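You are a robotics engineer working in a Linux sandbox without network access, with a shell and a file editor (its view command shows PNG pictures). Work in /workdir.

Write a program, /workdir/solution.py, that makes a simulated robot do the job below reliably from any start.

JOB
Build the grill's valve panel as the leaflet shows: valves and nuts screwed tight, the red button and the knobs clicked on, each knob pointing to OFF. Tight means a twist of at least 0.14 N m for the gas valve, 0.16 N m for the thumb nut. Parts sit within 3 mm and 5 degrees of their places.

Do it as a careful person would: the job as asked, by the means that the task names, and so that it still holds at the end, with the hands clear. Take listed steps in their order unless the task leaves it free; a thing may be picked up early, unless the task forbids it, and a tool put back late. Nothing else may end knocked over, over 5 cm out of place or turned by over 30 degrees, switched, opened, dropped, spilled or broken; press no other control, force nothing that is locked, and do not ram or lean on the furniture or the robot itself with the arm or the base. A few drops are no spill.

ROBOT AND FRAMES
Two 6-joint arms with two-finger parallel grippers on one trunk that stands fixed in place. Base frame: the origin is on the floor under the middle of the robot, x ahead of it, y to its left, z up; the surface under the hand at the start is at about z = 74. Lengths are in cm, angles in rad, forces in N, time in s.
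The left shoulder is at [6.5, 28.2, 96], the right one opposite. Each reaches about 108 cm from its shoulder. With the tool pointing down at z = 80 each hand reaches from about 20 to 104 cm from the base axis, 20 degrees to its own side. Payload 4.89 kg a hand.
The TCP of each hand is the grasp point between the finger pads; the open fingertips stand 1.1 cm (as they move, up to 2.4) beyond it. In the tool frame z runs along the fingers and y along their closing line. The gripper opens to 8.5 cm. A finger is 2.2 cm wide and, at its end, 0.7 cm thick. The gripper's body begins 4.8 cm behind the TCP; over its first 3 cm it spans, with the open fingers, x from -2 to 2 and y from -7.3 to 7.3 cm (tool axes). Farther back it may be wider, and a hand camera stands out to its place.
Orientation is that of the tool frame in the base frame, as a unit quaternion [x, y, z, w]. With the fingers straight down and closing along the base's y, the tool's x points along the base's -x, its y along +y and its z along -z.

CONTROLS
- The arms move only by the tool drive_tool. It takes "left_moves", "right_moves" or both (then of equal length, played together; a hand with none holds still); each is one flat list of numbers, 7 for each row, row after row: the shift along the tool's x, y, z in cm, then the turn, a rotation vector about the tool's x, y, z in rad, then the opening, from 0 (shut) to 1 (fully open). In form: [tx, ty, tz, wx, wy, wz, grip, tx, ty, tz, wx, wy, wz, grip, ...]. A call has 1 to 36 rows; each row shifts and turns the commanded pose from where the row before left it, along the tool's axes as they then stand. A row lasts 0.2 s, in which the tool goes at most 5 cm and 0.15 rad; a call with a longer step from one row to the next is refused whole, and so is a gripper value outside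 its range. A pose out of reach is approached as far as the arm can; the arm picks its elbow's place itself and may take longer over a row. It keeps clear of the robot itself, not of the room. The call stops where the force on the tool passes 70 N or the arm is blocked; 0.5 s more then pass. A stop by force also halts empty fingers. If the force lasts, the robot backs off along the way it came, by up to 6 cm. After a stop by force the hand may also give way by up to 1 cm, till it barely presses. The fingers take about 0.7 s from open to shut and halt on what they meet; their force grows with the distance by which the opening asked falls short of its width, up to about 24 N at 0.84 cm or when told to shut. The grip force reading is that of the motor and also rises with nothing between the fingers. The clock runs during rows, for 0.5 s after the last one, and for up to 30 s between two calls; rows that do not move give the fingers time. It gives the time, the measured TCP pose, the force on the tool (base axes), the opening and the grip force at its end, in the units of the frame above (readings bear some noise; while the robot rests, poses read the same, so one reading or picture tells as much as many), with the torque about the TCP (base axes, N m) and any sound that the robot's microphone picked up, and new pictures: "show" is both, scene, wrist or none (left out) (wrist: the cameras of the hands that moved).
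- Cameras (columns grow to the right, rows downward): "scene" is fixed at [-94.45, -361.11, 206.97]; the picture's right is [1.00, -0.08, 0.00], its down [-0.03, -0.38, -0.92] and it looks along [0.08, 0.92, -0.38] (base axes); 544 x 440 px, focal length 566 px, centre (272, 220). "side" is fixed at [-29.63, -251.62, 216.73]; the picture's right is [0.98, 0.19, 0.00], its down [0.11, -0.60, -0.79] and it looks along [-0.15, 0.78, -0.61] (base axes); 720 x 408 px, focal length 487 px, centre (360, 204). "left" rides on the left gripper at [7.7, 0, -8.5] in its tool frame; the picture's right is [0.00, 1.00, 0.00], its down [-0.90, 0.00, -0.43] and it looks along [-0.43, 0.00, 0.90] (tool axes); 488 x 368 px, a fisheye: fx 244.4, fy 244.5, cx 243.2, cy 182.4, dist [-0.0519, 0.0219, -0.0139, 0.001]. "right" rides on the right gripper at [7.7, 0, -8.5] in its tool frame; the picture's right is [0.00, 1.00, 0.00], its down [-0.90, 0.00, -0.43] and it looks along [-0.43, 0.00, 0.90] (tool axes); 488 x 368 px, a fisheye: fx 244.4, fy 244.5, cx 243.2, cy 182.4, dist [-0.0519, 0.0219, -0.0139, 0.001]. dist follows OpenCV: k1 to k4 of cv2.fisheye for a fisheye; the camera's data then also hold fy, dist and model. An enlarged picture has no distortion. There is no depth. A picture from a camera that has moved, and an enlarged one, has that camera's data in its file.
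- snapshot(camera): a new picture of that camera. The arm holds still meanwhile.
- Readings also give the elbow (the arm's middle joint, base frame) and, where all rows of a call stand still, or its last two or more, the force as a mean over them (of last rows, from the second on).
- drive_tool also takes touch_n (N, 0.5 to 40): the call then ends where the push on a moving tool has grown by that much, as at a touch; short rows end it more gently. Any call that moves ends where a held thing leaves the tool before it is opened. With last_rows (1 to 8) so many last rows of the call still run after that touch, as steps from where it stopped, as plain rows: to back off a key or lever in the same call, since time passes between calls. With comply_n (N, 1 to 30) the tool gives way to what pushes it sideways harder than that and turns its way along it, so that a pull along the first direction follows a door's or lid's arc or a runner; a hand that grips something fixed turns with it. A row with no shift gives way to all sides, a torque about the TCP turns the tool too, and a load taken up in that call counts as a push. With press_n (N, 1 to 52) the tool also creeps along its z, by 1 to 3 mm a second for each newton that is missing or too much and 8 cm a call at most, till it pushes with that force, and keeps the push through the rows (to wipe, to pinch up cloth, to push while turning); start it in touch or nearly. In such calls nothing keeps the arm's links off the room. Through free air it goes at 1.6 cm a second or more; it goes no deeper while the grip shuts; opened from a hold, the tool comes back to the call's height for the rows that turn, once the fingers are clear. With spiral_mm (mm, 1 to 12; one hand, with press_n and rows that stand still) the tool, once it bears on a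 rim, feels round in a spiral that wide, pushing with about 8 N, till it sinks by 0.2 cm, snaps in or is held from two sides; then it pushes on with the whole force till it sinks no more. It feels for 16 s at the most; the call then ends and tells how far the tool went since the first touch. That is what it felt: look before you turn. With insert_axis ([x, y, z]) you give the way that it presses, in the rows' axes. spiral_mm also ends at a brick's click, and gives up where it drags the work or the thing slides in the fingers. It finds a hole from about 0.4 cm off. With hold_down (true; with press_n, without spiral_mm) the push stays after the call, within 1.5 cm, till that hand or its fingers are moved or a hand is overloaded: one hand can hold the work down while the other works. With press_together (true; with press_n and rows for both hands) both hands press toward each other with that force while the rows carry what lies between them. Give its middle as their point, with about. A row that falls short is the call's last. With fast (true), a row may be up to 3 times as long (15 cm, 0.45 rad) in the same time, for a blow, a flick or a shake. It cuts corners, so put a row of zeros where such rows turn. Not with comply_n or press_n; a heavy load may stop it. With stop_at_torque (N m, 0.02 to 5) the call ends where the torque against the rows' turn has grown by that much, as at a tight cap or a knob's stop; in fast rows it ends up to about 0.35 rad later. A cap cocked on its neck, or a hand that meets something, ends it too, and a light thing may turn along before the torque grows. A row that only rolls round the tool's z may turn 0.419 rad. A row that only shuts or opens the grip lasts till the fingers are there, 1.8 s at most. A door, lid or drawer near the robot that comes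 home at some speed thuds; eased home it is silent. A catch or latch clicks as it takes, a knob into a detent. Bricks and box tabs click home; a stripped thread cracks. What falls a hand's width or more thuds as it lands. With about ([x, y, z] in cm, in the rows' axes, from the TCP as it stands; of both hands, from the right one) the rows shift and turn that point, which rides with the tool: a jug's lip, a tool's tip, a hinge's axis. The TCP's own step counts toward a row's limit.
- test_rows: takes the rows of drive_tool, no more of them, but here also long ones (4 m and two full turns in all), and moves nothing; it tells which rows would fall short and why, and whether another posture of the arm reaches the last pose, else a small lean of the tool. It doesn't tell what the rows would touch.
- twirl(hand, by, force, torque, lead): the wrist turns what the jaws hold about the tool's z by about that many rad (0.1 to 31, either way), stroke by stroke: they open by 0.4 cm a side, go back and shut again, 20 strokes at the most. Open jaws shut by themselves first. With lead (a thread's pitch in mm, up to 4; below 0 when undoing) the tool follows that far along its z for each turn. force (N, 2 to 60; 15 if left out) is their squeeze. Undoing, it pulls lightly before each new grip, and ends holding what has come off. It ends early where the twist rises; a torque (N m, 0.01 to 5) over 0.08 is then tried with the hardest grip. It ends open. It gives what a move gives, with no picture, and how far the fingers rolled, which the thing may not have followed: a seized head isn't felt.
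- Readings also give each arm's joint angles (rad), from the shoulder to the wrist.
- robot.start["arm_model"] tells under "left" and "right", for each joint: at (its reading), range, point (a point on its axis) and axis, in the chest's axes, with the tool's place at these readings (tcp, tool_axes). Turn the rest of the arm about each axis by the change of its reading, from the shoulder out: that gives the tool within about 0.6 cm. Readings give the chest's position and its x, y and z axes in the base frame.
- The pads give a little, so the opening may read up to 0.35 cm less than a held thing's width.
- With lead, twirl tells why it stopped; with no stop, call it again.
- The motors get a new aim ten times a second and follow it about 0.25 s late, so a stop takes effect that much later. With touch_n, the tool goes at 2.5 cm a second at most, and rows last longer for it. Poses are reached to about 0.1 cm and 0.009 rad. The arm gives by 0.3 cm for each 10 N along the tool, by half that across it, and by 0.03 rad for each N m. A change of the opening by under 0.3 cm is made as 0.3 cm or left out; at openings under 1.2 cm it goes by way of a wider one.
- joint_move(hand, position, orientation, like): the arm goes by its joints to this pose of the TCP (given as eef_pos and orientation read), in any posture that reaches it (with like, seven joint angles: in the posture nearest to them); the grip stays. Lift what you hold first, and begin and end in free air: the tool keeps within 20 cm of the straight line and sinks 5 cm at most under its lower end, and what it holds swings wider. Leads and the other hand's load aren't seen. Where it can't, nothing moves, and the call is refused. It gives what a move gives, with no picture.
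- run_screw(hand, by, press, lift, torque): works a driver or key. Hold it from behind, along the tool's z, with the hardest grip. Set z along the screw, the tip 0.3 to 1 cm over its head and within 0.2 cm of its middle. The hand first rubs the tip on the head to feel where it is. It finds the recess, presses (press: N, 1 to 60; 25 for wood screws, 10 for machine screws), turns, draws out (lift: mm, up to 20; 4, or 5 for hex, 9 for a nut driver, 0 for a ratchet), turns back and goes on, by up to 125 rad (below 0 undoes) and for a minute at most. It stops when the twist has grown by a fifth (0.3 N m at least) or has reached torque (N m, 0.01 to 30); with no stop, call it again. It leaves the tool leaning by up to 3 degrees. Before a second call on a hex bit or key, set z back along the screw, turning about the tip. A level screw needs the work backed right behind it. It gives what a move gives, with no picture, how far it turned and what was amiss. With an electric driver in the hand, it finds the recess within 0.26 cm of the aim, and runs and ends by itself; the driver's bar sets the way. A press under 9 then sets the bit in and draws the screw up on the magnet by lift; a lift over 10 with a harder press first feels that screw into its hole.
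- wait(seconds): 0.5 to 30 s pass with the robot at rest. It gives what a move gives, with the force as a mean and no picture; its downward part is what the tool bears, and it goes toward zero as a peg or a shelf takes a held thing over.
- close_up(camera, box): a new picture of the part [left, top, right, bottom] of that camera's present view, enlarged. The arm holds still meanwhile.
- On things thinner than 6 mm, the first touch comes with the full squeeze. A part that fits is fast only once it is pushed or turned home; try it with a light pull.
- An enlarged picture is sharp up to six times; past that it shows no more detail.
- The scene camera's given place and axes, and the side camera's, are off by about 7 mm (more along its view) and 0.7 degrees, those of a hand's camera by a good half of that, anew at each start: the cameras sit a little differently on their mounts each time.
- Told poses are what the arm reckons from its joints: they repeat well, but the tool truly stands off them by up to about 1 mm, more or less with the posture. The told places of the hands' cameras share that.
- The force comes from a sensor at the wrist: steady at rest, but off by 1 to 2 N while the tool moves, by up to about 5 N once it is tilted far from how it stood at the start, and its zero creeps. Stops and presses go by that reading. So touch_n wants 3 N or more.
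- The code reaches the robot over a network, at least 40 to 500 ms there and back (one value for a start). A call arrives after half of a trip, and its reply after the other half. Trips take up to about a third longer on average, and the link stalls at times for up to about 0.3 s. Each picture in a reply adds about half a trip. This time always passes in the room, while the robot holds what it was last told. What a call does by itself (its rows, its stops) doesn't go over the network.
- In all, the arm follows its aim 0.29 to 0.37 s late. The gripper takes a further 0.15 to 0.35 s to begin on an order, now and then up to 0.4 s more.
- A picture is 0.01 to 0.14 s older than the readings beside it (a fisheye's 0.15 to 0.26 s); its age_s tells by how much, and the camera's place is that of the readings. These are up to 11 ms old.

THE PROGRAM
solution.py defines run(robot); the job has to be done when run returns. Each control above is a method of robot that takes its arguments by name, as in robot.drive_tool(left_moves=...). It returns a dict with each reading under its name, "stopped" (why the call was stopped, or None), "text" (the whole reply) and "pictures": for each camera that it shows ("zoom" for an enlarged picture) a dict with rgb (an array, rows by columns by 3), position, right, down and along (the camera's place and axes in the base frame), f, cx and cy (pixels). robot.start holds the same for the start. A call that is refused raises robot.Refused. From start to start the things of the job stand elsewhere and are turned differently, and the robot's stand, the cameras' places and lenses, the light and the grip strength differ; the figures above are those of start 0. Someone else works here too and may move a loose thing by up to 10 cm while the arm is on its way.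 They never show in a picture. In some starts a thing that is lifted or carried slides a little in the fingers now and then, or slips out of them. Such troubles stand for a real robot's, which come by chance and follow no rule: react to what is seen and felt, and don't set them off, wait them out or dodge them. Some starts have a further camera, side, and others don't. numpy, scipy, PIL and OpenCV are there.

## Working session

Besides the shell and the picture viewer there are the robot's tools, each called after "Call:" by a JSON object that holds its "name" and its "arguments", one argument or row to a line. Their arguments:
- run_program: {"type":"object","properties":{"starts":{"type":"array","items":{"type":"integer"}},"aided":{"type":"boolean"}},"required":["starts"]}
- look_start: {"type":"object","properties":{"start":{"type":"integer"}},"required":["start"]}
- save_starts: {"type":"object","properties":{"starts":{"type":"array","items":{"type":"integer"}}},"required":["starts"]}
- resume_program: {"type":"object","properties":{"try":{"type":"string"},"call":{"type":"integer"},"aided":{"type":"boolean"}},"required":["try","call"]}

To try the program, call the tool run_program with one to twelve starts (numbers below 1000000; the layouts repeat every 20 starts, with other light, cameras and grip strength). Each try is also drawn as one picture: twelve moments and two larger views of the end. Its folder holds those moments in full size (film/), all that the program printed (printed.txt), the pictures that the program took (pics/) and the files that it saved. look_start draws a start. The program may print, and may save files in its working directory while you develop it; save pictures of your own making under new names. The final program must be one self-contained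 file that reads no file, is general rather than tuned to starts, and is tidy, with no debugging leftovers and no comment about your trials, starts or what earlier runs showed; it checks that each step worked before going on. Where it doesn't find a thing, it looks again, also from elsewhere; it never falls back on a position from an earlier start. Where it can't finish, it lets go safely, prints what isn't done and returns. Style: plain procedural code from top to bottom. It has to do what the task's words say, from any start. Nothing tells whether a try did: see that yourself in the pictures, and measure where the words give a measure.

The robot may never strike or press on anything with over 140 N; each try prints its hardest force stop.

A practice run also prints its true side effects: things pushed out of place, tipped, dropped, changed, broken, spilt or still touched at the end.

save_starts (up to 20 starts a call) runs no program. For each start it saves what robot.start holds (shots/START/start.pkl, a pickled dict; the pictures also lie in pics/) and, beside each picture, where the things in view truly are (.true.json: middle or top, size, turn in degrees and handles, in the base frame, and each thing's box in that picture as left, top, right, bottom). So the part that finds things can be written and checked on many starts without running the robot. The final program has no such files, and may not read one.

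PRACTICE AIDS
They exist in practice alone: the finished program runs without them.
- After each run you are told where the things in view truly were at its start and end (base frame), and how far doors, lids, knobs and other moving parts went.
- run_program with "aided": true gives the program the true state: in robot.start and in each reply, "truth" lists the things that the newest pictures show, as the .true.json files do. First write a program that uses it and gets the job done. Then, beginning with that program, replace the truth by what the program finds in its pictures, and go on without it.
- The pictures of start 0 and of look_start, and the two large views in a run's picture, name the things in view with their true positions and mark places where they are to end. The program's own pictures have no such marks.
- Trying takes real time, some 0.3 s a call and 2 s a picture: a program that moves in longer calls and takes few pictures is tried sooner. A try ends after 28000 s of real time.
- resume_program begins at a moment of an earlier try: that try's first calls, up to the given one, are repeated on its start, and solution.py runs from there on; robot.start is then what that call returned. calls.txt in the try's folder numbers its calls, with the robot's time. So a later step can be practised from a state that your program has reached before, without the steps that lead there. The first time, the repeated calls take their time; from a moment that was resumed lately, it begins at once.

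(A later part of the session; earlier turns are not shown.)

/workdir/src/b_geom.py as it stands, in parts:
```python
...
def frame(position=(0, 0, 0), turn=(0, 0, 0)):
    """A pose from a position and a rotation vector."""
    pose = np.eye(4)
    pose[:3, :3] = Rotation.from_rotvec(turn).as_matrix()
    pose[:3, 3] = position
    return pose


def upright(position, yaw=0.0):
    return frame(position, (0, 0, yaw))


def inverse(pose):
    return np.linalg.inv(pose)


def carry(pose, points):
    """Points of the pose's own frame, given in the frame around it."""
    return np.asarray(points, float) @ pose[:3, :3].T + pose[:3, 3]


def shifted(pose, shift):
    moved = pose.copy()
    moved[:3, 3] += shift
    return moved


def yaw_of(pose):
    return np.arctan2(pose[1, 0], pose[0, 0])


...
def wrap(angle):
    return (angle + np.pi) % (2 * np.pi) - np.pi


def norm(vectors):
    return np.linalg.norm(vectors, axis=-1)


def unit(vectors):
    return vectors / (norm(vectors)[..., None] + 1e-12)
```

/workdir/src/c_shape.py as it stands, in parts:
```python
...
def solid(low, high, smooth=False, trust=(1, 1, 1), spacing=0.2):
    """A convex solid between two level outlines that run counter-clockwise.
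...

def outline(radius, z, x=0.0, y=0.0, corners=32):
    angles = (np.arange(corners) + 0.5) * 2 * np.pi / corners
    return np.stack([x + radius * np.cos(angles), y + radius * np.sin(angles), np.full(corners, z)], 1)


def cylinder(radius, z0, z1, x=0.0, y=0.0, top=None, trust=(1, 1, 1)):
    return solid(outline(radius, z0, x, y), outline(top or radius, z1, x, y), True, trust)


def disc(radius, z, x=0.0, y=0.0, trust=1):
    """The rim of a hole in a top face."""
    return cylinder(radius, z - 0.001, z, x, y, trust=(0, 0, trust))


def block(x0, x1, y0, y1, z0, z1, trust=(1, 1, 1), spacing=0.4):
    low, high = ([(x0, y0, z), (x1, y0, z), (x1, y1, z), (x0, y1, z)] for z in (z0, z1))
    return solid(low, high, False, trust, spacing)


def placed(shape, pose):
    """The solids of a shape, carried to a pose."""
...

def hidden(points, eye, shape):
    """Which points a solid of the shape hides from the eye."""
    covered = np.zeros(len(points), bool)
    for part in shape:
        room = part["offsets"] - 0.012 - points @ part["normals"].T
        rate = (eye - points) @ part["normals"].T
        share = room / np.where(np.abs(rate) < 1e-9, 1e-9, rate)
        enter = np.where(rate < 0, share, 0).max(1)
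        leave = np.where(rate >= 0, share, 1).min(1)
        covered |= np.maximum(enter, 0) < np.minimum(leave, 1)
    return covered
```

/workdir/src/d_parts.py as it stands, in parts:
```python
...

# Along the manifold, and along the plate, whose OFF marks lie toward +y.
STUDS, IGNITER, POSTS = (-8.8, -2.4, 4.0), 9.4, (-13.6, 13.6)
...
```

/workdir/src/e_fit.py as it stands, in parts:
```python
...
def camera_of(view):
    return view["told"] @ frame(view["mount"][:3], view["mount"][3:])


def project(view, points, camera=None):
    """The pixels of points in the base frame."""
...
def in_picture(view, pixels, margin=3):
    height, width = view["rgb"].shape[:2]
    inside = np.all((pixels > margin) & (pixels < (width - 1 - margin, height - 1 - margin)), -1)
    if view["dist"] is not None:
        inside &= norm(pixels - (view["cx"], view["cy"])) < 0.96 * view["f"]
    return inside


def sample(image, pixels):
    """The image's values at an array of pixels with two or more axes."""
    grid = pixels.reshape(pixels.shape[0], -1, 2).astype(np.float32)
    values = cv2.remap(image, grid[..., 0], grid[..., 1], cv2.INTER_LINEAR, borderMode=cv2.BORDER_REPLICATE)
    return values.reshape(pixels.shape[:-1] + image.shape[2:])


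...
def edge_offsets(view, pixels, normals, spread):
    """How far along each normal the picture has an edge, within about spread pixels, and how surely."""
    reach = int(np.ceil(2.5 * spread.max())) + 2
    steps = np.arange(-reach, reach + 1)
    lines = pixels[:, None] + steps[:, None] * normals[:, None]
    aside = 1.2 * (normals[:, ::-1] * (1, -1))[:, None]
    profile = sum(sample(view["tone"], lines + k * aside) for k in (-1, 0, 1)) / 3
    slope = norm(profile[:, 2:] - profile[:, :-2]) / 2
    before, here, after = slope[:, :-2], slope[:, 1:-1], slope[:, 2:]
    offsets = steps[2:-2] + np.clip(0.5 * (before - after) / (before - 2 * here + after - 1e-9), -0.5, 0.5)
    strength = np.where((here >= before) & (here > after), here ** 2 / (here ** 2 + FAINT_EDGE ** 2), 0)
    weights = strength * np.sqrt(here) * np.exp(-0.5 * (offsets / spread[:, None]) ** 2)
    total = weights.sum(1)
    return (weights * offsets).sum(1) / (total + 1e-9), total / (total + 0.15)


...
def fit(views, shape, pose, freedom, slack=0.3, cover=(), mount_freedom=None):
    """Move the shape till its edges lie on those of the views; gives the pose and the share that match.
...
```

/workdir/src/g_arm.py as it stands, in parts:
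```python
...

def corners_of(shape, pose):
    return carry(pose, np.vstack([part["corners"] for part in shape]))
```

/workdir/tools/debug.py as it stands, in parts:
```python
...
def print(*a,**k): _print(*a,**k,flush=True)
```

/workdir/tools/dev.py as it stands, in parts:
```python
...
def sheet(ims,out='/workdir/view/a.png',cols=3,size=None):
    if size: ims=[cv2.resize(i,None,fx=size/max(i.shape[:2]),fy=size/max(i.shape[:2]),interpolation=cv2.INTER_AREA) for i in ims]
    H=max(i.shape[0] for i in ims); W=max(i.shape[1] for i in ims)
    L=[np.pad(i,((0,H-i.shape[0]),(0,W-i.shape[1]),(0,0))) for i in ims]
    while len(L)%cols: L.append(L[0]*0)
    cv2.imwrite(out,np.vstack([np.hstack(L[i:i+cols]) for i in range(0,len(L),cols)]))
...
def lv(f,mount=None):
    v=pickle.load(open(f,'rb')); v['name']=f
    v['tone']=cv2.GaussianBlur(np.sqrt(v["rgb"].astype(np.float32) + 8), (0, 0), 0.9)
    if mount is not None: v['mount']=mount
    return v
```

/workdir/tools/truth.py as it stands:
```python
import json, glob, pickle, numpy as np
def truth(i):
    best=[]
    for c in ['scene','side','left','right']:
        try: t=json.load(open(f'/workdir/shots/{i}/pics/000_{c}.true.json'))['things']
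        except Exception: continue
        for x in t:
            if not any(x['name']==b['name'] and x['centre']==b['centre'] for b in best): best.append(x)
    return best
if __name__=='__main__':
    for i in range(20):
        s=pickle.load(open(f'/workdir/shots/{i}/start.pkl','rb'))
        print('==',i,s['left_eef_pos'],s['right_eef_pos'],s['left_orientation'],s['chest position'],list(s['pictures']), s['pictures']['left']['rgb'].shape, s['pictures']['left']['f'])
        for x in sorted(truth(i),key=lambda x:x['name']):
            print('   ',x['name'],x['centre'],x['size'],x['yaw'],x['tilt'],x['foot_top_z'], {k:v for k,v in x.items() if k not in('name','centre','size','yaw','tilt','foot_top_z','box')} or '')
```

View /workdir/view/a.png

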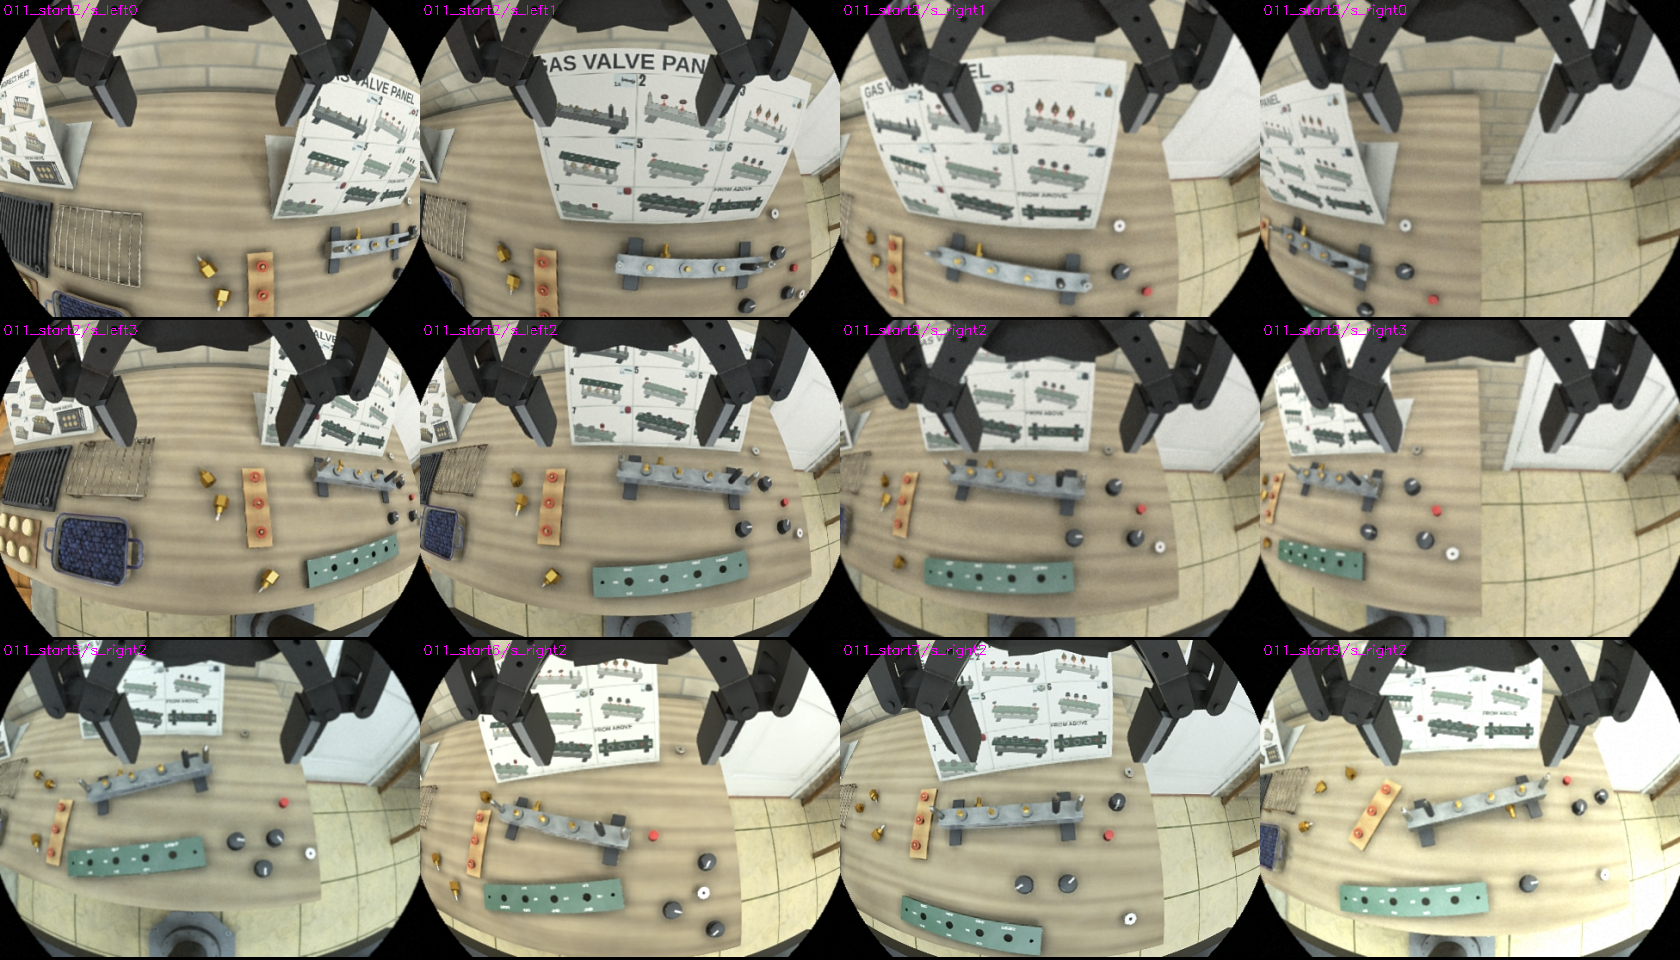

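```bash
cd /workdir && cat > tools/sv.py <<'EOF'
exec(open('/workdir/tools/dev.py').read())
from truth import truth
NAMES={'control knob':'knob','fascia plate':'plate','gas manifold':'manifold','gas valve':'valve','peg board':'board','sealing washer':'washer','spark button':'button','thumb nut':'nut','leaflet':'leaflet'}
def views_of(i):
    d=[d for d in sorted(glob.glob('/workdir/runs/*_start%d'%i)) if glob.glob(d+'/s_left0.pkl')][-1]
    return [lv(f) for f in sorted(glob.glob(d+'/s_*.pkl'))]
def things_of(i):
    return [(NAMES[t['name']],np.array(t['centre']),np.radians(t['yaw'])) for t in truth(i%20) if t['name'] in NAMES]
EOF
cat > /tmp/col.py <<'EOF'
exec(open('/workdir/tools/sv.py').read())
data={}
rng=np.random.default_rng(0)
for i in range(10):
    V=views_of(i); T=things_of(i)
    for v in V:
        g=np.stack(np.meshgrid(np.arange(26,70,1.),np.arange(-25,45,1.),[74.]),-1).reshape(-1,3)
        px=project(v,g); eye=camera_of(v)[:3,3]; ok=in_picture(v,px)&~hidden(g,eye,v['fingers'])&(norm(g[:,:2]-eye[:2])<35)
        L=np.log(cv2.GaussianBlur(v['rgb'].astype(np.float32),(0,0),0.8)+12)
        base=np.median(sample(L,px[ok][None])[0],0)
        def add(k,P):
            px=project(v,P); ok=in_picture(v,px)&~hidden(P,eye,v['fingers'])&(norm(P[:,:2]-eye[:2])<28)
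            if ok.any(): data.setdefault(k,[]).append(sample(L,px[ok][None])[0]-base)
        far=np.ones(len(g),bool)
        for k,c,y in T:
            q=carry(inverse(upright(c,y)),g); h={'manifold':(19,9),'plate':(17,5),'board':(4,10),'leaflet':(26,14)}.get(k,(4,4))
            far&=(abs(q[:,0])>h[0])|(abs(q[:,1])>h[1])
            r=rng.uniform(-1,1,(6,3))*[1,1,0]
            P={'manifold':r*[12,1,0]+[0,0,77.6-c[2]],'plate':r*[14,2,0]+[0,0,.85],'board':r*[.3,7,0]+[1.7,0,-.3],'leaflet':r*[18,2,0]+[0,-6,-8],'valve':r*.4+[1.3,0,1.0],'knob':r*.7+[0,0,1.1],'washer':r*.3+[0,0,.2],'button':r*.3+[0,0,.7],'nut':r*.6+[0,0,.7]}[k]
            add(k,carry(upright(c,y),P))
        add('table',g[far&(g[:,1]<40)][::12])
cols={'table':(150,150,150),'manifold':(255,100,0),'plate':(0,180,0),'board':(0,140,255),'leaflet':(255,255,0),'valve':(0,220,220),'knob':(0,0,0),'washer':(120,120,255),'button':(0,0,200),'nut':(255,0,255)}
im=np.full((700,1500,3),255,np.uint8)
for n,(k,c) in enumerate(cols.items()):
    d=np.vstack(data[k]); u=d[:,0]-d[:,1]; w=d[:,1]-d[:,2]; l=d[:,1]
    print('%9s'%k,len(d),'r-g',np.percentile(u,[5,25,50,75,95]).round(2),'g-b',np.percentile(w,[5,25,50,75,95]).round(2),'l',np.percentile(l,[5,25,50,75,95]).round(2))
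    for a,b,ll in zip(u,w,l):
        cv2.circle(im,(int(250+a*450),int(450-b*450)),1,c,-1); cv2.circle(im,(int(1100+(a+b)*350),int(220-ll*300)),1,c,-1)
    cv2.putText(im,k,(5,15+15*n),0,.5,c,2)
cv2.imwrite('view/a.png',im)
EOF
python3 /tmp/col.py
```

```text
    table 2404 r-g [-0.03 -0.01 -0.    0.01  0.02] g-b [-0.02 -0.    0.01  0.02  0.04] l [-0.1  -0.01  0.04  0.08  0.14]
 manifold 248 r-g [-0.13 -0.11 -0.1  -0.09  0.  ] g-b [-0.18 -0.17 -0.15 -0.14  0.05] l [-0.56 -0.05  0.04  0.14  0.23]
    plate 131 r-g [-0.28 -0.26 -0.25 -0.22 -0.16] g-b [-0.12 -0.11 -0.09 -0.07 -0.05] l [-0.35 -0.11 -0.06 -0.    0.13]
    board 204 r-g [0.04 0.07 0.09 0.12 0.37] g-b [0.08 0.12 0.14 0.15 0.17] l [-0.29 -0.08  0.01  0.07  0.13]
  leaflet 115 r-g [-0.2  -0.12 -0.08 -0.06 -0.05] g-b [-0.16 -0.14 -0.14 -0.12 -0.08] l [-0.58 -0.41  0.22  0.3   0.35]
    valve 458 r-g [-0.01  0.04  0.09  0.14  0.18] g-b [0.14 0.38 0.51 0.57 0.65] l [-0.32 -0.14  0.03  0.18  0.32]
     knob 516 r-g [-0.12 -0.11 -0.09 -0.08 -0.05] g-b [-0.19 -0.18 -0.17 -0.16 -0.13] l [-0.61 -0.49 -0.41 -0.21  0.15]
   washer 652 r-g [0.2  0.3  0.4  0.45 0.5 ] g-b [0.08 0.1  0.12 0.13 0.15] l [-0.57 -0.46 -0.37 -0.28 -0.14]
   button 195 r-g [0.33 0.55 0.64 0.68 0.74] g-b [-0.13 -0.12 -0.1  -0.08 -0.03] l [-0.65 -0.5  -0.45 -0.39 -0.27]
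      nut 298 r-g [-0.08 -0.06 -0.05 -0.04 -0.02] g-b [-0.17 -0.15 -0.13 -0.1  -0.05] l [-0.19  0.03  0.22  0.34  0.43]
```

View /workdir/view/a.png

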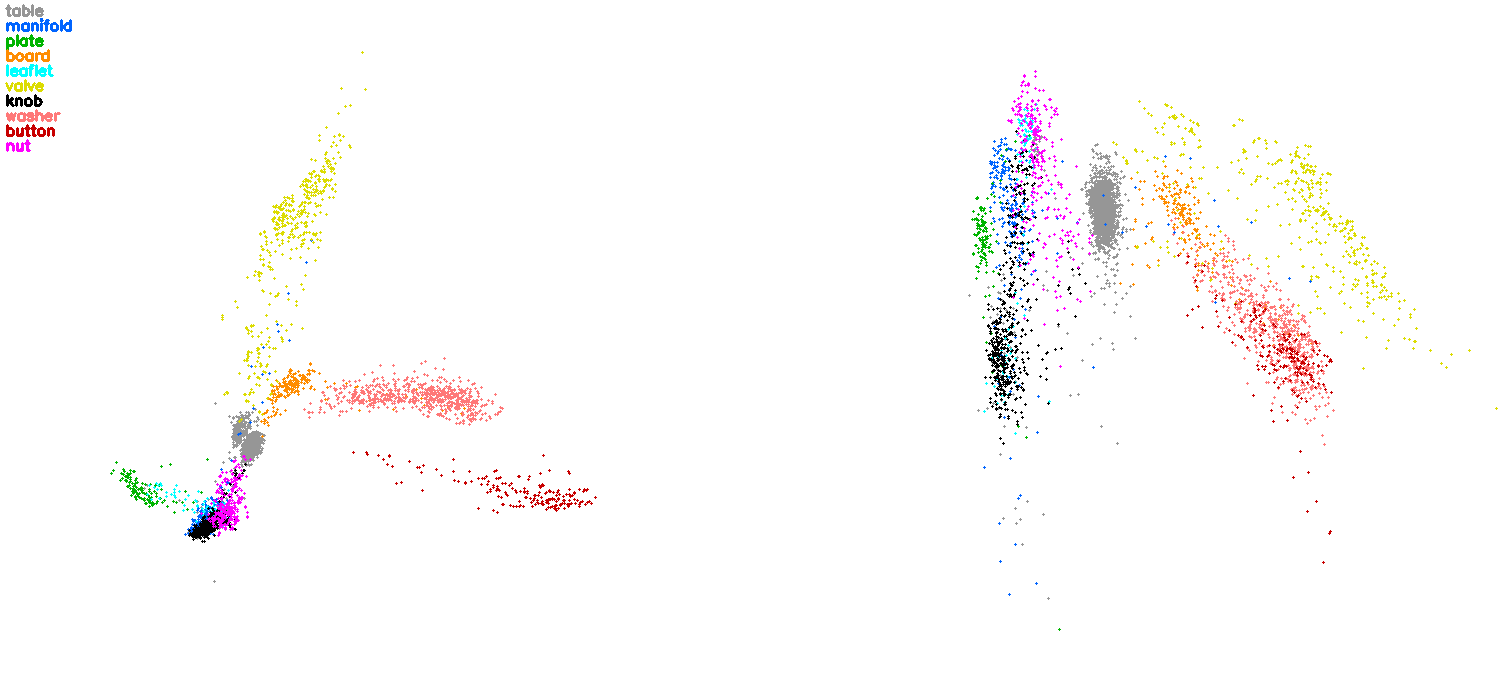

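```bash
cd /workdir && cat > src/a_head.py <<'EOF'
import cv2
import numpy as np
from scipy.spatial import cKDTree
from scipy.spatial.transform import Rotation


class Trouble(Exception):
    """A step did not go as planned."""


EOF
cat > src/d_parts.py <<'EOF'
# ---------------------------------------------------------------------------
# The parts and the hand. A part's origin is the middle of its underside.
# ---------------------------------------------------------------------------

TABLE = 74.0

# Along the manifold, and along the plate, whose OFF marks lie toward +y.
STUDS, IGNITER, POSTS = (-8.8, -2.4, 4.0), 9.4, (-13.6, 13.6)

# What the parts go onto, at its height above the manifold's feet.
STUD = [cylinder(0.485, 4.5, 5.55, trust=(0.3, 1, 0)), cylinder(0.4, 5.55, 5.8, trust=(0.3, 1, 1))]
SCREW = [cylinder(0.287, 7.7, 8.87, trust=(0.3, 1, 0.5))]
PIN = [cylinder(0.3, 8.33, 9.05, trust=(0.5, 1, 0)), cylinder(0.3, 9.05, 9.27, top=0.16, trust=(0, 0.5, 0.5))]
STEM = [cylinder(0.3, 8.4, 9.55, trust=(0.3, 1, 0)), cylinder(0.3, 9.55, 9.8, top=0.16, trust=(0, 1, 0.3))]

MANIFOLD = [
    block(-14.5, 14.5, -1.78, 1.78, 0.7, 3.62, trust=(0, 0, 0.15)),
    *row([block(-1.4, 1.4, -5.2, 5.2, 0.1, 0.73, trust=(0, 0, 0.1))], (-11.5, 11.5)),
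    *placed([cylinder(0.45, 1.8, 4.4, trust=(0, 0.3, 0.3))], frame((-6.0, 0, 2.25), (-np.pi / 2, 0, 0))),
    *row([cylinder(1.155, 3.7, 4.5), *STUD], STUDS),
    *row([cylinder(0.65, 3.7, 7.7), *SCREW], POSTS),
    *row([cylinder(0.72, 3.7, 8.07, trust=(1, 1, 0)), cylinder(0.72, 8.07, 8.33, top=0.6, trust=(0, 0.5, 0.3)),
          *PIN], [IGNITER])]
PLATE = [
    block(-15.3, 15.3, -2.9, 2.9, 0, 1.7, trust=(0, 0, 1)),
    *row([disc(0.82, 1.7)], (*STUDS, IGNITER)),
    *row([disc(0.37, 1.7)], POSTS)]
BOARD = [block(-8.5, 8.5, -2.5, 2.5, 0, 1.0, trust=(0, 0, 1)),
         *row([cylinder(0.9, 1.0, 2.0, trust=(0, 0, 0)), cylinder(0.45, 2.0, 2.6, trust=(0, 0, 0))], (-5.8, 0, 5.8))]
WASHER = [cylinder(1.14, 0, 0.38), disc(0.62, 0.4, trust=0.5)]
VALVE = [
    solid(outline(1.485, 0, 6), outline(1.485, 2.0, 6), spacing=0.15),
    solid(outline(1.485, 2.0, 6), outline(1.2, 2.21, 6), trust=(0, 1, 1), spacing=0.15),
    cylinder(0.735, 2.21, 3.15, trust=(0.5, 1, 0)),
    cylinder(0.735, 3.15, 3.4, top=0.605, trust=(0, 1, 0.5)),
    *placed(STEM, frame((0, 0, -5.0)))]
NUT = [cylinder(0.75, 0, 0.4, trust=(0.5, 0.5, 0)), cylinder(1.19, 0.4, 1.37), disc(0.33, 1.38)]
KNOB = [
    cylinder(1.79, 0, 0.4),
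    cylinder(1.49, 0.4, 2.25, trust=(0.3, 0.5, 1)),
    block(-0.165, 0.165, 0.1, 1.3, 2.39, 2.4, trust=(0, 0, 1), spacing=0.08)]
BUTTON = [cylinder(0.945, 0, 1.5)]
SHAPES = {"manifold": MANIFOLD, "plate": PLATE, "board": BOARD, "washer": WASHER,
          "valve": VALVE, "nut": NUT, "knob": KNOB, "button": BUTTON}


def finger_tip(width):
    """How far the fingertips stand beyond the TCP at this opening."""
    return np.interp(width, (1.8, 3.0, 4.2, 5.8, 6.8, 8.5), (2.44, 2.39, 2.23, 1.96, 1.71, 1.1))


def finger_shape(width):
    """What hides things from the hand's camera, with a margin, in the tool frame."""
    tip, side, unseen = finger_tip(width), width / 2, (0, 0, 0)
    finger = [block(-1.2, 1.2, side - 0.08, side + 1.0, tip - 4, tip + 0.08, unseen),
              block(-1.6, 1.6, side + 0.3, side + 2.5, tip - 6, tip - 1.8, unseen)]
    return [*finger, *placed(finger, upright((0, 0, 0), np.pi)), block(-2.1, 2.1, -7.3, 7.3, -9, -4.6, unseen)]


EOF
python3 - <<'EOF'
s=open('/workdir/src/c_shape.py').read()
s=s.replace('''def outline(radius, z, x=0.0, y=0.0, corners=32):
    angles = (np.arange(corners) + 0.5) * 2 * np.pi / corners
    return np.stack([x + radius * np.cos(angles), y + radius * np.sin(angles), np.full(corners, z)], 1)


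def cylinder(radius, z0, z1, x=0.0, y=0.0, top=None, trust=(1, 1, 1)):
    return solid(outline(radius, z0, x, y), outline(top or radius, z1, x, y), True, trust)


def disc(radius, z, x=0.0, y=0.0, trust=1):
    """The rim of a hole in a top face."""
    return cylinder(radius, z - 0.001, z, x, y, trust=(0, 0, trust))
''','''def outline(radius, z, corners=32):
    angles = (np.arange(corners) + 0.5) * 2 * np.pi / corners
    return np.stack([radius * np.cos(angles), radius * np.sin(angles), np.full(corners, z)], 1)


def cylinder(radius, z0, z1, top=None, trust=(1, 1, 1)):
    return solid(outline(radius, z0), outline(top or radius, z1), True, trust)


def disc(radius, z, trust=1):
    """The rim of a hole in a top face."""
    return cylinder(radius, z - 0.001, z, trust=(0, 0, trust))
''')
s=s.replace('''def hidden(points''','''def row(shape, places):
    """Copies of a shape at places along x."""
    return [part for x in places for part in placed(shape, frame((x, 0, 0)))]


def corners_of(shape, pose):
    return carry(pose, np.vstack([part["corners"] for part in shape]))


def filled(shape, spacing=0.4):
    """Points that fill a shape."""
    clouds = []
    for part in shape:
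        spans = zip(part["corners"].min(0), part["corners"].max(0))
        grid = np.meshgrid(*[np.linspace(low, high, 2 + int((high - low) / spacing)) for low, high in spans])
        grid = np.stack(grid, -1).reshape(-1, 3)
        clouds += [part["corners"], grid[np.all(grid @ part["normals"].T < part["offsets"] + 0.01, 1)]]
    return np.vstack(clouds)


def hidden(points''')
open('/workdir/src/c_shape.py','w').write(s)
s=open('/workdir/src/g_arm.py').read()
s=s[:s.index('def corners_of')]
open('/workdir/src/g_arm.py','w').write(s)
s=open('/workdir/src/e_fit.py').read()
s=s.replace('FAINT_EDGE ** 2','0.12 ** 2')
open('/workdir/src/e_fit.py','w').write(s)
EOF
cat > src/f_find.py <<'EOF'
# ---------------------------------------------------------------------------
# Finding things on the table
# ---------------------------------------------------------------------------

CELL = 0.3
GRID = np.stack(np.meshgrid(np.arange(12, 100, CELL), np.arange(-60, 75, CELL), [TABLE], indexing="ij"), -1)[:, :, 0]

# Logarithms of red to green, green to blue and brightness, less those of the table.
COLOURS = {
    "table": ((-0.06, -0.05, -0.4), (0.05, 0.07, 0.27)),
    "manifold": ((-0.17, -0.28, -0.25), (-0.05, -0.09, 0.35)),
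    "plate": ((-0.45, -0.18, -0.6), (-0.16, 0.02, 0.4)),
    "board": ((0.04, 0.06, -0.8), (0.7, 0.25, 0.35)),
    "washer": ((0.22, 0.02, -0.9), (0.7, 0.25, 0.2)),
    "valve": ((-0.05, 0.25, -1.0), (0.3, 1.5, 0.7)),
    "nut": ((-0.14, -0.26, -0.2), (0.0, -0.05, 0.7)),
    "knob": ((-0.18, -0.3, -1.5), (-0.03, -0.08, -0.22)),
    "button": ((0.35, -0.28, -1.0), (1.1, 0.02, 0.2))}
# The patch of colour that a thing shows from above: length, width and height.
PATCHES = {
    "manifold": (29, 3.6, 3.6), "plate": (30.6, 5.8, 1.7), "board": (17, 5, 1.0), "washer": (2.2, 2.2, 2.3),
    "valve": (2.8, 2.8, 1.7), "nut": (2.2, 2.2, 1.3), "knob": (3.0, 3.0, 1.8), "button": (1.8, 1.8, 1.3)}
LYING = frame(turn=(0, np.pi / 2, 0))


def tinted(view):
    """The view's colours against the table's, and which of its pixels can show the table."""
    if "tint" not in view:
        eye, usable = camera_of(view)[:3, 3], np.zeros(view["rgb"].shape[:2], np.uint8)
        usable[in_picture(view, np.indices(usable.shape[::-1]).T)] = 1
        for part in view["fingers"]:
            pixels = project(view, filled([part], 1.0)).astype(np.int32)
            cv2.fillConvexPoly(usable, cv2.convexHull(pixels), 0)
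        red, green, blue = cv2.split(np.log(cv2.GaussianBlur(view["rgb"].astype(np.float32), (0, 0), 0.8) + 12))
        tint = cv2.merge([red - green, green - blue, green])
        pixels = project(view, GRID[45:190:3, 110:350:3])
        near = (sample(usable, pixels) > 0) & (norm(GRID[45:190:3, 110:350:3, :2] - eye[:2]) < 35)
        colours = sample(tint, pixels)[near]
        typical = np.median(colours, 0)
        for reach in (0.1, 0.05, 0.03):
            misfit = norm((colours - typical)[:, :2])
            typical = np.median(colours[misfit <= max(reach, np.percentile(misfit, 20))], 0)
        view.update(tint=tint - typical, usable=cv2.erode(usable, np.ones((7, 7))).astype(np.float32))
    return view["tint"], view["usable"]


def top_views(views, colour, height):
    """For each view and each cell of the grid: whether it has the colour at that height, and the view's weight."""
    shares, weights = [], []
    for view in views:
        tint, usable = tinted(view)
        points, (low, high) = GRID + (0, 0, height), COLOURS[colour]
        pixels = project(view, points)
        shares.append(sample(np.all((tint > low) & (tint < high), -1).astype(np.float32), pixels))
        weights.append(sample(usable, pixels) * unit(camera_of(view)[:3, 3] - points)[..., 2] ** 12)
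    return np.array(shares), np.array(weights, np.float32)


def top_view(views, colour, height):
    shares, weights = top_views(views, colour, height)
    return np.sum(shares * weights, 0) / (weights.sum(0) + 0.01)


def likely_places(views, kind, allowed, lift=0.0):
    """Poses on the table, best first, over which a patch like this kind's stands out."""
    length, width, height = PATCHES[kind]
    share, bare = top_view(views, kind, height + lift), top_view(views, "table", height + lift)
    reach = np.arange(-int((length / 2 + 3) / CELL), int((length / 2 + 3) / CELL) + 1) * CELL
    x, y = np.meshgrid(reach, reach, indexing="ij")
    yaws, scores = np.arange(0, np.pi, 0.04) if length > width else [0.0], []
    for yaw in yaws:
        along, across = x * np.cos(yaw) + y * np.sin(yaw), y * np.cos(yaw) - x * np.sin(yaw)
        outside = np.maximum(abs(along) - length / 2, abs(across) - width / 2)
        if length == width:
            outside = np.hypot(x, y) - width / 2
        inner, rim = (part / part.sum() for part in (outside < 0, (outside > 0.3) & (outside < 1.8)))
        around = 1 if kind == "washer" else np.minimum(1, 0.2 + 1.2 * cv2.filter2D(bare, -1, rim))
        scores.append(cv2.filter2D(share, -1, inner - rim) * around)
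    score, turn, places = np.max(scores, 0) * allowed, np.argmax(scores, 0), []
    while len(places) < 8 and score.max() > 0.15:
        cell = np.unravel_index(score.argmax(), score.shape)
        places.append((upright(GRID[cell], yaws[turn[cell]]), score[cell]))
        score[norm(GRID - GRID[cell]) < max(width, length / 2)] = 0
    return places


EOF
cat > /tmp/d1.py <<'EOF'
exec(open('/workdir/tools/sv.py').read())
ims=[]
for i in range(10):
    V=views_of(i); T=things_of(i); t0=time.time()
    out=[]
    for kind in PATCHES:
        P=likely_places(V,kind,1)
        tr=[c for k,c,y in T if k==kind]
        s=[]
        for p,q in P:
            d=min([norm(c[:2]-p[:2,3]) for c in tr] or [99])
            s.append('%.2f/%.1f'%(q,d) if d<2.5 else 'x%.2f'%q)
        out.append(kind[:4]+' '+' '.join(s[:len(tr)+2]))
    print(i,'%.1fs'%(time.time()-t0),' | '.join(out))
    sh,w=top_views(V,'table',0)
    ims.append(np.dstack([np.max(sh*(w>0.03),0),top_view(V,'table',0),top_view(V,'table',0)])[::-1,::-1]*255)
sheet([i.astype(np.uint8) for i in ims],cols=4,size=420)
EOF
python3 /tmp/d1.py
```

```text
0 4.8s mani 0.69/0.6 x0.42 x0.40 | plat 0.87/0.7 x0.38 x0.38 | boar 0.91/0.6 x0.36 x0.35 | wash 0.89/0.7 0.88/0.8 0.87/0.6 | valv 0.72/1.6 0.72/1.0 0.65/1.4 x0.39 | nut 0.92/0.5 0.88/0.6 x0.59 x0.53 | knob 0.81/0.6 0.81/0.6 0.77/0.6 x0.68 x0.63 | butt 0.92/0.5
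1 4.7s mani 0.75/0.4 x0.47 x0.38 | plat 0.89/0.7 x0.38 x0.37 | boar 0.97/0.5 x0.40 x0.33 | wash 0.93/0.5 0.92/0.5 0.92/0.5 | valv 0.94/0.9 0.94/1.4 0.94/1.2 x0.33 | nut 0.94/0.2 0.93/0.2 x0.53 x0.47 | knob x0.85 0.79/0.4 0.78/0.2 0.77/0.6 x0.76 | butt 0.82/0.2
2 4.8s mani 0.65/0.4 x0.34 x0.32 | plat 0.86/0.4 x0.38 x0.37 | boar 0.94/0.5 x0.39 x0.37 | wash 0.91/0.4 0.91/0.5 0.88/0.4 | valv 0.94/0.8 0.88/1.1 0.67/0.7 x0.32 | nut 0.95/0.7 0.90/0.7 x0.56 x0.52 | knob 0.78/0.9 0.73/0.7 0.73/0.7 x0.70 x0.66 | butt 0.88/0.6
3 5.0s mani 0.62/0.6 x0.36 x0.34 | plat 0.86/0.3 x0.36 x0.36 | boar 0.97/0.5 x0.38 x0.38 | wash 0.94/0.5 0.92/0.6 0.91/0.5 | valv 0.92/1.0 0.92/1.1 0.68/1.4 x0.30 | nut 0.89/0.1 0.88/0.4 x0.63 x0.59 | knob 0.82/0.1 0.82/0.5 x0.81 0.80/0.1 x0.72 | butt 0.77/0.6
4 4.9s mani 0.68/0.7 x0.37 x0.37 | plat 0.87/0.3 x0.38 x0.36 | boar 0.91/0.6 x0.36 x0.34 | wash 0.87/0.6 0.84/0.6 0.82/0.9 | valv 0.90/1.7 0.87/0.7 0.65/0.6 x0.31 | nut 0.96/0.3 0.95/0.4 x0.58 x0.52 | knob 0.88/0.5 0.81/0.2 0.79/0.1 x0.77 x0.77 | butt 0.90/0.4
5 5.0s mani 0.69/0.1 x0.46 x0.37 | plat 0.87/0.4 x0.36 x0.36 | boar x0.93 x0.37 | wash 0.88/0.3 0.86/0.4 0.86/0.1 | valv 0.91/1.2 0.90/1.1 0.89/1.3 x0.28 | nut 0.96/0.1 0.74/0.3 x0.50 x0.48 | knob 0.77/0.3 0.77/0.2 0.76/0.2 x0.71 x0.71 | butt 0.91/0.1
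6 5.2s mani 0.58/0.3 x0.31 x0.31 | plat 0.82/0.2 x0.35 x0.33 | boar 0.93/0.4 x0.40 x0.36 | wash 0.90/0.5 0.89/0.4 0.89/0.6 | valv 0.94/1.1 0.68/1.3 0.58/1.2 x0.32 | nut 0.93/0.6 0.85/0.7 x0.50 x0.50 | knob 0.86/0.5 0.81/0.5 0.81/0.7 x0.73 x0.71 | butt 0.85/0.5
7 5.6s mani 0.59/0.4 x0.34 x0.31 | plat 0.79/0.4 x0.35 x0.32 | boar 0.88/0.3 x0.34 x0.33 | wash 0.82/0.5 0.81/0.5 0.80/0.3 | valv 0.90/1.0 0.72/1.7 0.55/1.2 x0.30 | nut 0.84/0.7 0.82/0.4 x0.53 x0.52 | knob 0.83/0.7 0.80/0.5 x0.72 0.69/0.4 x0.67 | butt 0.78/0.7
8 5.3s mani 0.68/0.3 x0.48 x0.37 | plat 0.81/0.3 x0.34 x0.34 | boar 0.95/0.4 x0.38 x0.36 | wash 0.95/0.4 0.92/0.4 0.91/0.3 | valv 0.95/1.0 0.89/1.4 0.88/0.7 x0.32 | nut 0.95/0.8 0.86/0.8 x0.62 x0.62 | knob 0.79/0.7 0.77/0.7 x0.75 x0.74 0.71/0.9 | butt 0.81/0.3
9 5.6s mani 0.66/0.4 x0.37 x0.37 | plat 0.85/0.4 x0.36 x0.36 | boar 0.89/0.4 x0.36 x0.34 | wash 0.91/0.4 0.86/0.5 0.83/0.5 | valv 0.85/1.4 0.76/1.4 0.64/0.6 x0.32 | nut 0.94/0.3 0.91/0.2 x0.56 x0.53 | knob 0.79/0.4 0.78/0.2 0.78/0.4 x0.72 x0.70 | butt 0.86/0.3
```

View /workdir/view/a.png

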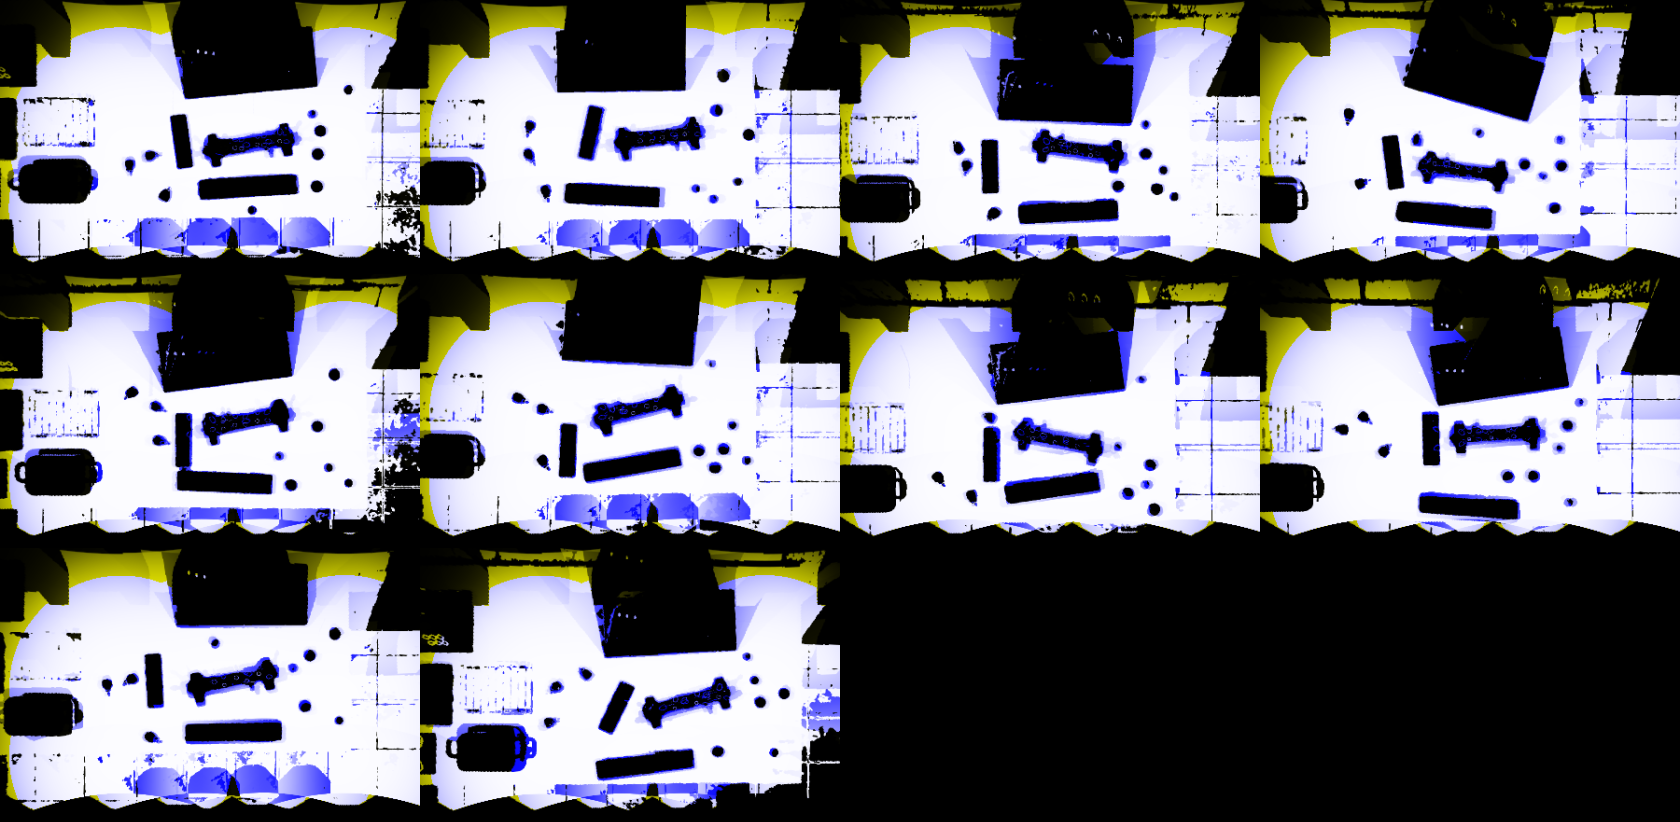

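```bash
cd /workdir && cat >> src/f_find.py <<'EOF'
def resting_poses(kind, place):
    """The ways in which a thing may rest where its patch was seen, each with its freedom in a fit."""
    if kind in ("manifold", "plate"):
        return [place, place @ upright((0, 0, 0), np.pi)]
    if kind == "washer":
        return [shifted(place, (0, 0, 2.0))]
    if kind == "valve":
        lying = frame((-1.3, 0, 1.286)) @ LYING
        return ([place @ upright((0, 0, 0), yaw) @ lying for yaw in np.arange(16) * np.pi / 8]
                + [place @ upright((0, 0, 0), yaw) for yaw in np.arange(3) * np.pi / 9])
    return [place]


def nearest_views(views, pose, count):
    seeing = [view for view in views if sample(tinted(view)[1], project(view, pose[None, None, :3, 3]))[0, 0] > 0.5]
    return sorted(seeing, key=lambda view: norm((camera_of(view) - pose)[:2, 3]))[:count]


def best_fit(views, shape, poses, slack):
    """The best of the fits from each of the poses, for a thing that rests on something level."""
    return max((fit(views, shape, pose, (1, 1, 0.1, 0, 0, 0.2), slack) for pose in poses), key=lambda found: found[1])


def footprint(things, margin):
    """The cells of the grid under or near these things."""
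    free = np.ones(GRID.shape[:2], np.uint8)
    for thing in things:
        for part in thing["shape"]:
            cells = (corners_of([part], thing["pose"]) - GRID[0, 0])[:, 1::-1] / CELL
            cv2.fillConvexPoly(free, cv2.convexHull(np.round(cells).astype(np.int32)), 0)
    return cv2.distanceTransform(free, cv2.DIST_L2, 5) * CELL <= margin


def find_things(views, wanted, known=()):
    """The things that the views show, as many of each kind as are wanted at the most."""
    things = list(known)
    for kind, count in wanted.items():
        found = []
        solid_things = [thing for thing in things if thing["kind"] != "board" or kind != "washer"]
        for place, score in likely_places(views, kind, ~footprint(solid_things, 0.6))[:count + 1]:
            near = nearest_views(views, place, 3 if kind in ("manifold", "plate") else 2)
            if near and score > 0.3:
                pose, match = best_fit(near, SHAPES[kind], resting_poses(kind, place), 0.4)
                found.append({"kind": kind, "shape": SHAPES[kind], "pose": pose, "match": match, "score": score})
        things += sorted(found, key=lambda thing: -thing["match"] * thing["score"])[:count]
    return things


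def clutter_of(views, things):
    """Points over whatever else stands on the table; the wider it is, the taller it is taken to be."""
    shares, weights = top_views(views, "table", 0)
    bare = np.take_along_axis(shares, weights.argmax(0)[None], 0)[0] > 0.5
    tall = [thing for thing in things if thing["kind"] == "manifold"]
    taken = ~bare & (weights.max(0) > 0.02) & ~footprint(things, 1.5) & ~footprint(tall, 4.5)
    depth = cv2.distanceTransform(taken.astype(np.uint8), cv2.DIST_L2, 5) * CELL
    return GRID[taken] + np.outer(np.minimum(3 + 1.8 * depth[taken], 28), (0, 0, 1))


EOF
cat > /tmp/d2.py <<'EOF'
exec(open('/workdir/tools/sv.py').read())
ims=[]
W=dict(manifold=1,plate=1,board=1,washer=3,valve=3,button=1,knob=3,nut=2)
for i in map(int,sys.argv[1:]):
    V=views_of(i); T=things_of(i); t0=time.time()
    F=find_things(V,W); out={}
    for t in F:
        kind=t['kind']; p=t['pose']; c0=carry(p,[0,0,2.4]) if kind=='valve' else p[:3,3]
        tr=sorted([(norm(c[:2]-c0[:2]),y) for k,c,y in T if k==kind]) or [(9,0)]
        d,y=tr[0]
        e=wrap(np.arctan2(-p[1,2],-p[0,2])-y) if kind=='valve' else wrap(yaw_of(p)-y)
        out.setdefault(kind,[]).append('%.2f/%.1f'%(t['match'],d)+('/%d'%np.degrees(e) if kind in('valve','plate','manifold') else '')+('!!' if d>1.3 else ''))
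    print(i,'%.0fs'%(time.time()-t0),' | '.join(k[:3]+' '+' '.join(v) for k,v in out.items()))
    C=clutter_of(V,F); im=np.full((*GRID.shape[:2],3),255,np.uint8); ij=np.round((C-GRID[0,0])[:,:2]/CELL).astype(int)
    im[footprint(F,0)]=(0,180,0); im[ij[:,0],ij[:,1]]=np.outer((C[:,2]-74)/28,[0,0,255]); ims.append(im[::-1,::-1])
sheet(ims,cols=4,size=420)
EOF
python3 /tmp/d2.py 0 1 2 3 4 5 6 7 8 9
```

```text
0 11s man 0.66/0.6/0 | pla 0.78/0.6/0 | boa 0.81/0.6 | was 0.76/0.6 0.77/0.6 0.73/0.9 | val 0.80/0.6/1 0.79/0.7/0 0.76/0.7/0 | but 0.86/0.5 | kno 0.87/0.6 0.86/0.6 0.70/0.7 | nut 0.87/0.6 0.76/0.7
1 12s man 0.66/0.2/0 | pla 0.77/0.6/0 | boa 0.83/0.6 | was 0.81/0.6 0.79/0.6 0.77/0.6 | val 0.79/0.5/-1 0.77/0.5/-1 0.75/0.4/0 | but 0.85/0.2 | kno 0.77/0.3 0.77/0.3 0.75/0.3 | nut 0.88/0.3 0.87/0.2
2 11s man 0.59/0.6/0 | pla 0.66/0.4/0 | boa 0.84/0.4 | was 0.79/0.5 0.77/0.3 0.76/0.5 | val 0.81/0.4/0 0.80/0.4/0 0.78/0.5/0 | but 0.81/0.6 | kno 0.73/0.7 0.75/0.6 0.70/0.5 | nut 0.86/0.6 0.86/0.6
3 11s man 0.64/0.5/0 | pla 0.70/0.5/0 | boa 0.83/0.6 | was 0.75/0.5 0.73/0.5 0.63/0.6 | val 0.77/0.4/1 0.73/0.5/-2 0.79/0.6/0 | but 0.59/0.5 | kno 0.86/0.3 0.76/0.3 0.74/0.2 | nut 0.87/0.2 0.87/0.2
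4 11s man 0.69/0.2/0 | pla 0.77/0.3/0 | boa 0.81/0.9 | was 0.71/0.8 0.66/0.8 0.65/1.0 | val 0.74/0.8/-1 0.73/0.7/0 0.78/0.8/0 | but 0.86/0.3 | kno 0.78/0.2 0.85/0.2 0.72/0.1 | nut 0.87/0.1 0.86/0.2
5 11s man 0.56/0.3/0 | pla 0.62/0.5/0 | boa 0.74/9.0!! | was 0.70/0.5 0.64/0.6 0.57/0.1 | val 0.75/0.2/-2 0.71/0.3/0 0.70/0.2/0 | but 0.84/0.1 | kno 0.77/0.2 0.78/0.1 0.76/0.2 | nut 0.86/0.1 0.78/0.2
6 11s man 0.57/0.3/-2 | pla 0.68/0.6/0 | boa 0.82/0.5 | was 0.76/0.5 0.74/0.4 0.71/0.6 | val 0.77/0.5/-1 0.79/0.7/-4 0.81/0.5/-3 | but 0.86/0.6 | kno 0.85/0.7 0.84/0.6 0.74/0.7 | nut 0.87/0.6 0.84/0.7
7 11s man 0.60/0.6/0 | pla 0.71/0.7/0 | boa 0.83/0.4 | was 0.72/1.0 0.71/0.4 0.69/0.4 | val 0.80/0.5/0 0.78/0.6/1 0.82/0.5/1 | but 0.85/0.7 | kno 0.78/0.6 0.61/0.6 0.64/0.4 | nut 0.82/0.6 0.85/0.5
8 11s man 0.55/0.4/3 | pla 0.53/0.4/2 | boa 0.81/0.4 | was 0.72/0.4 0.73/0.4 0.71/0.4 | val 0.74/0.4/1 0.75/0.4/0 0.74/0.3/0 | but 0.61/0.4 | kno 0.82/1.0 0.74/0.9 0.81/1.0 | nut 0.87/1.0 0.86/1.0
9 11s man 0.66/0.3/-1 | pla 0.75/0.5/0 | boa 0.83/0.5 | was 0.77/0.5 0.73/0.4 0.68/0.4 | val 0.80/0.5/0 0.78/0.5/1 0.78/0.5/-2 | but 0.83/0.3 | kno 0.82/0.2 0.76/0.1 0.75/0.1 | nut 0.79/0.3 0.82/0.3
```

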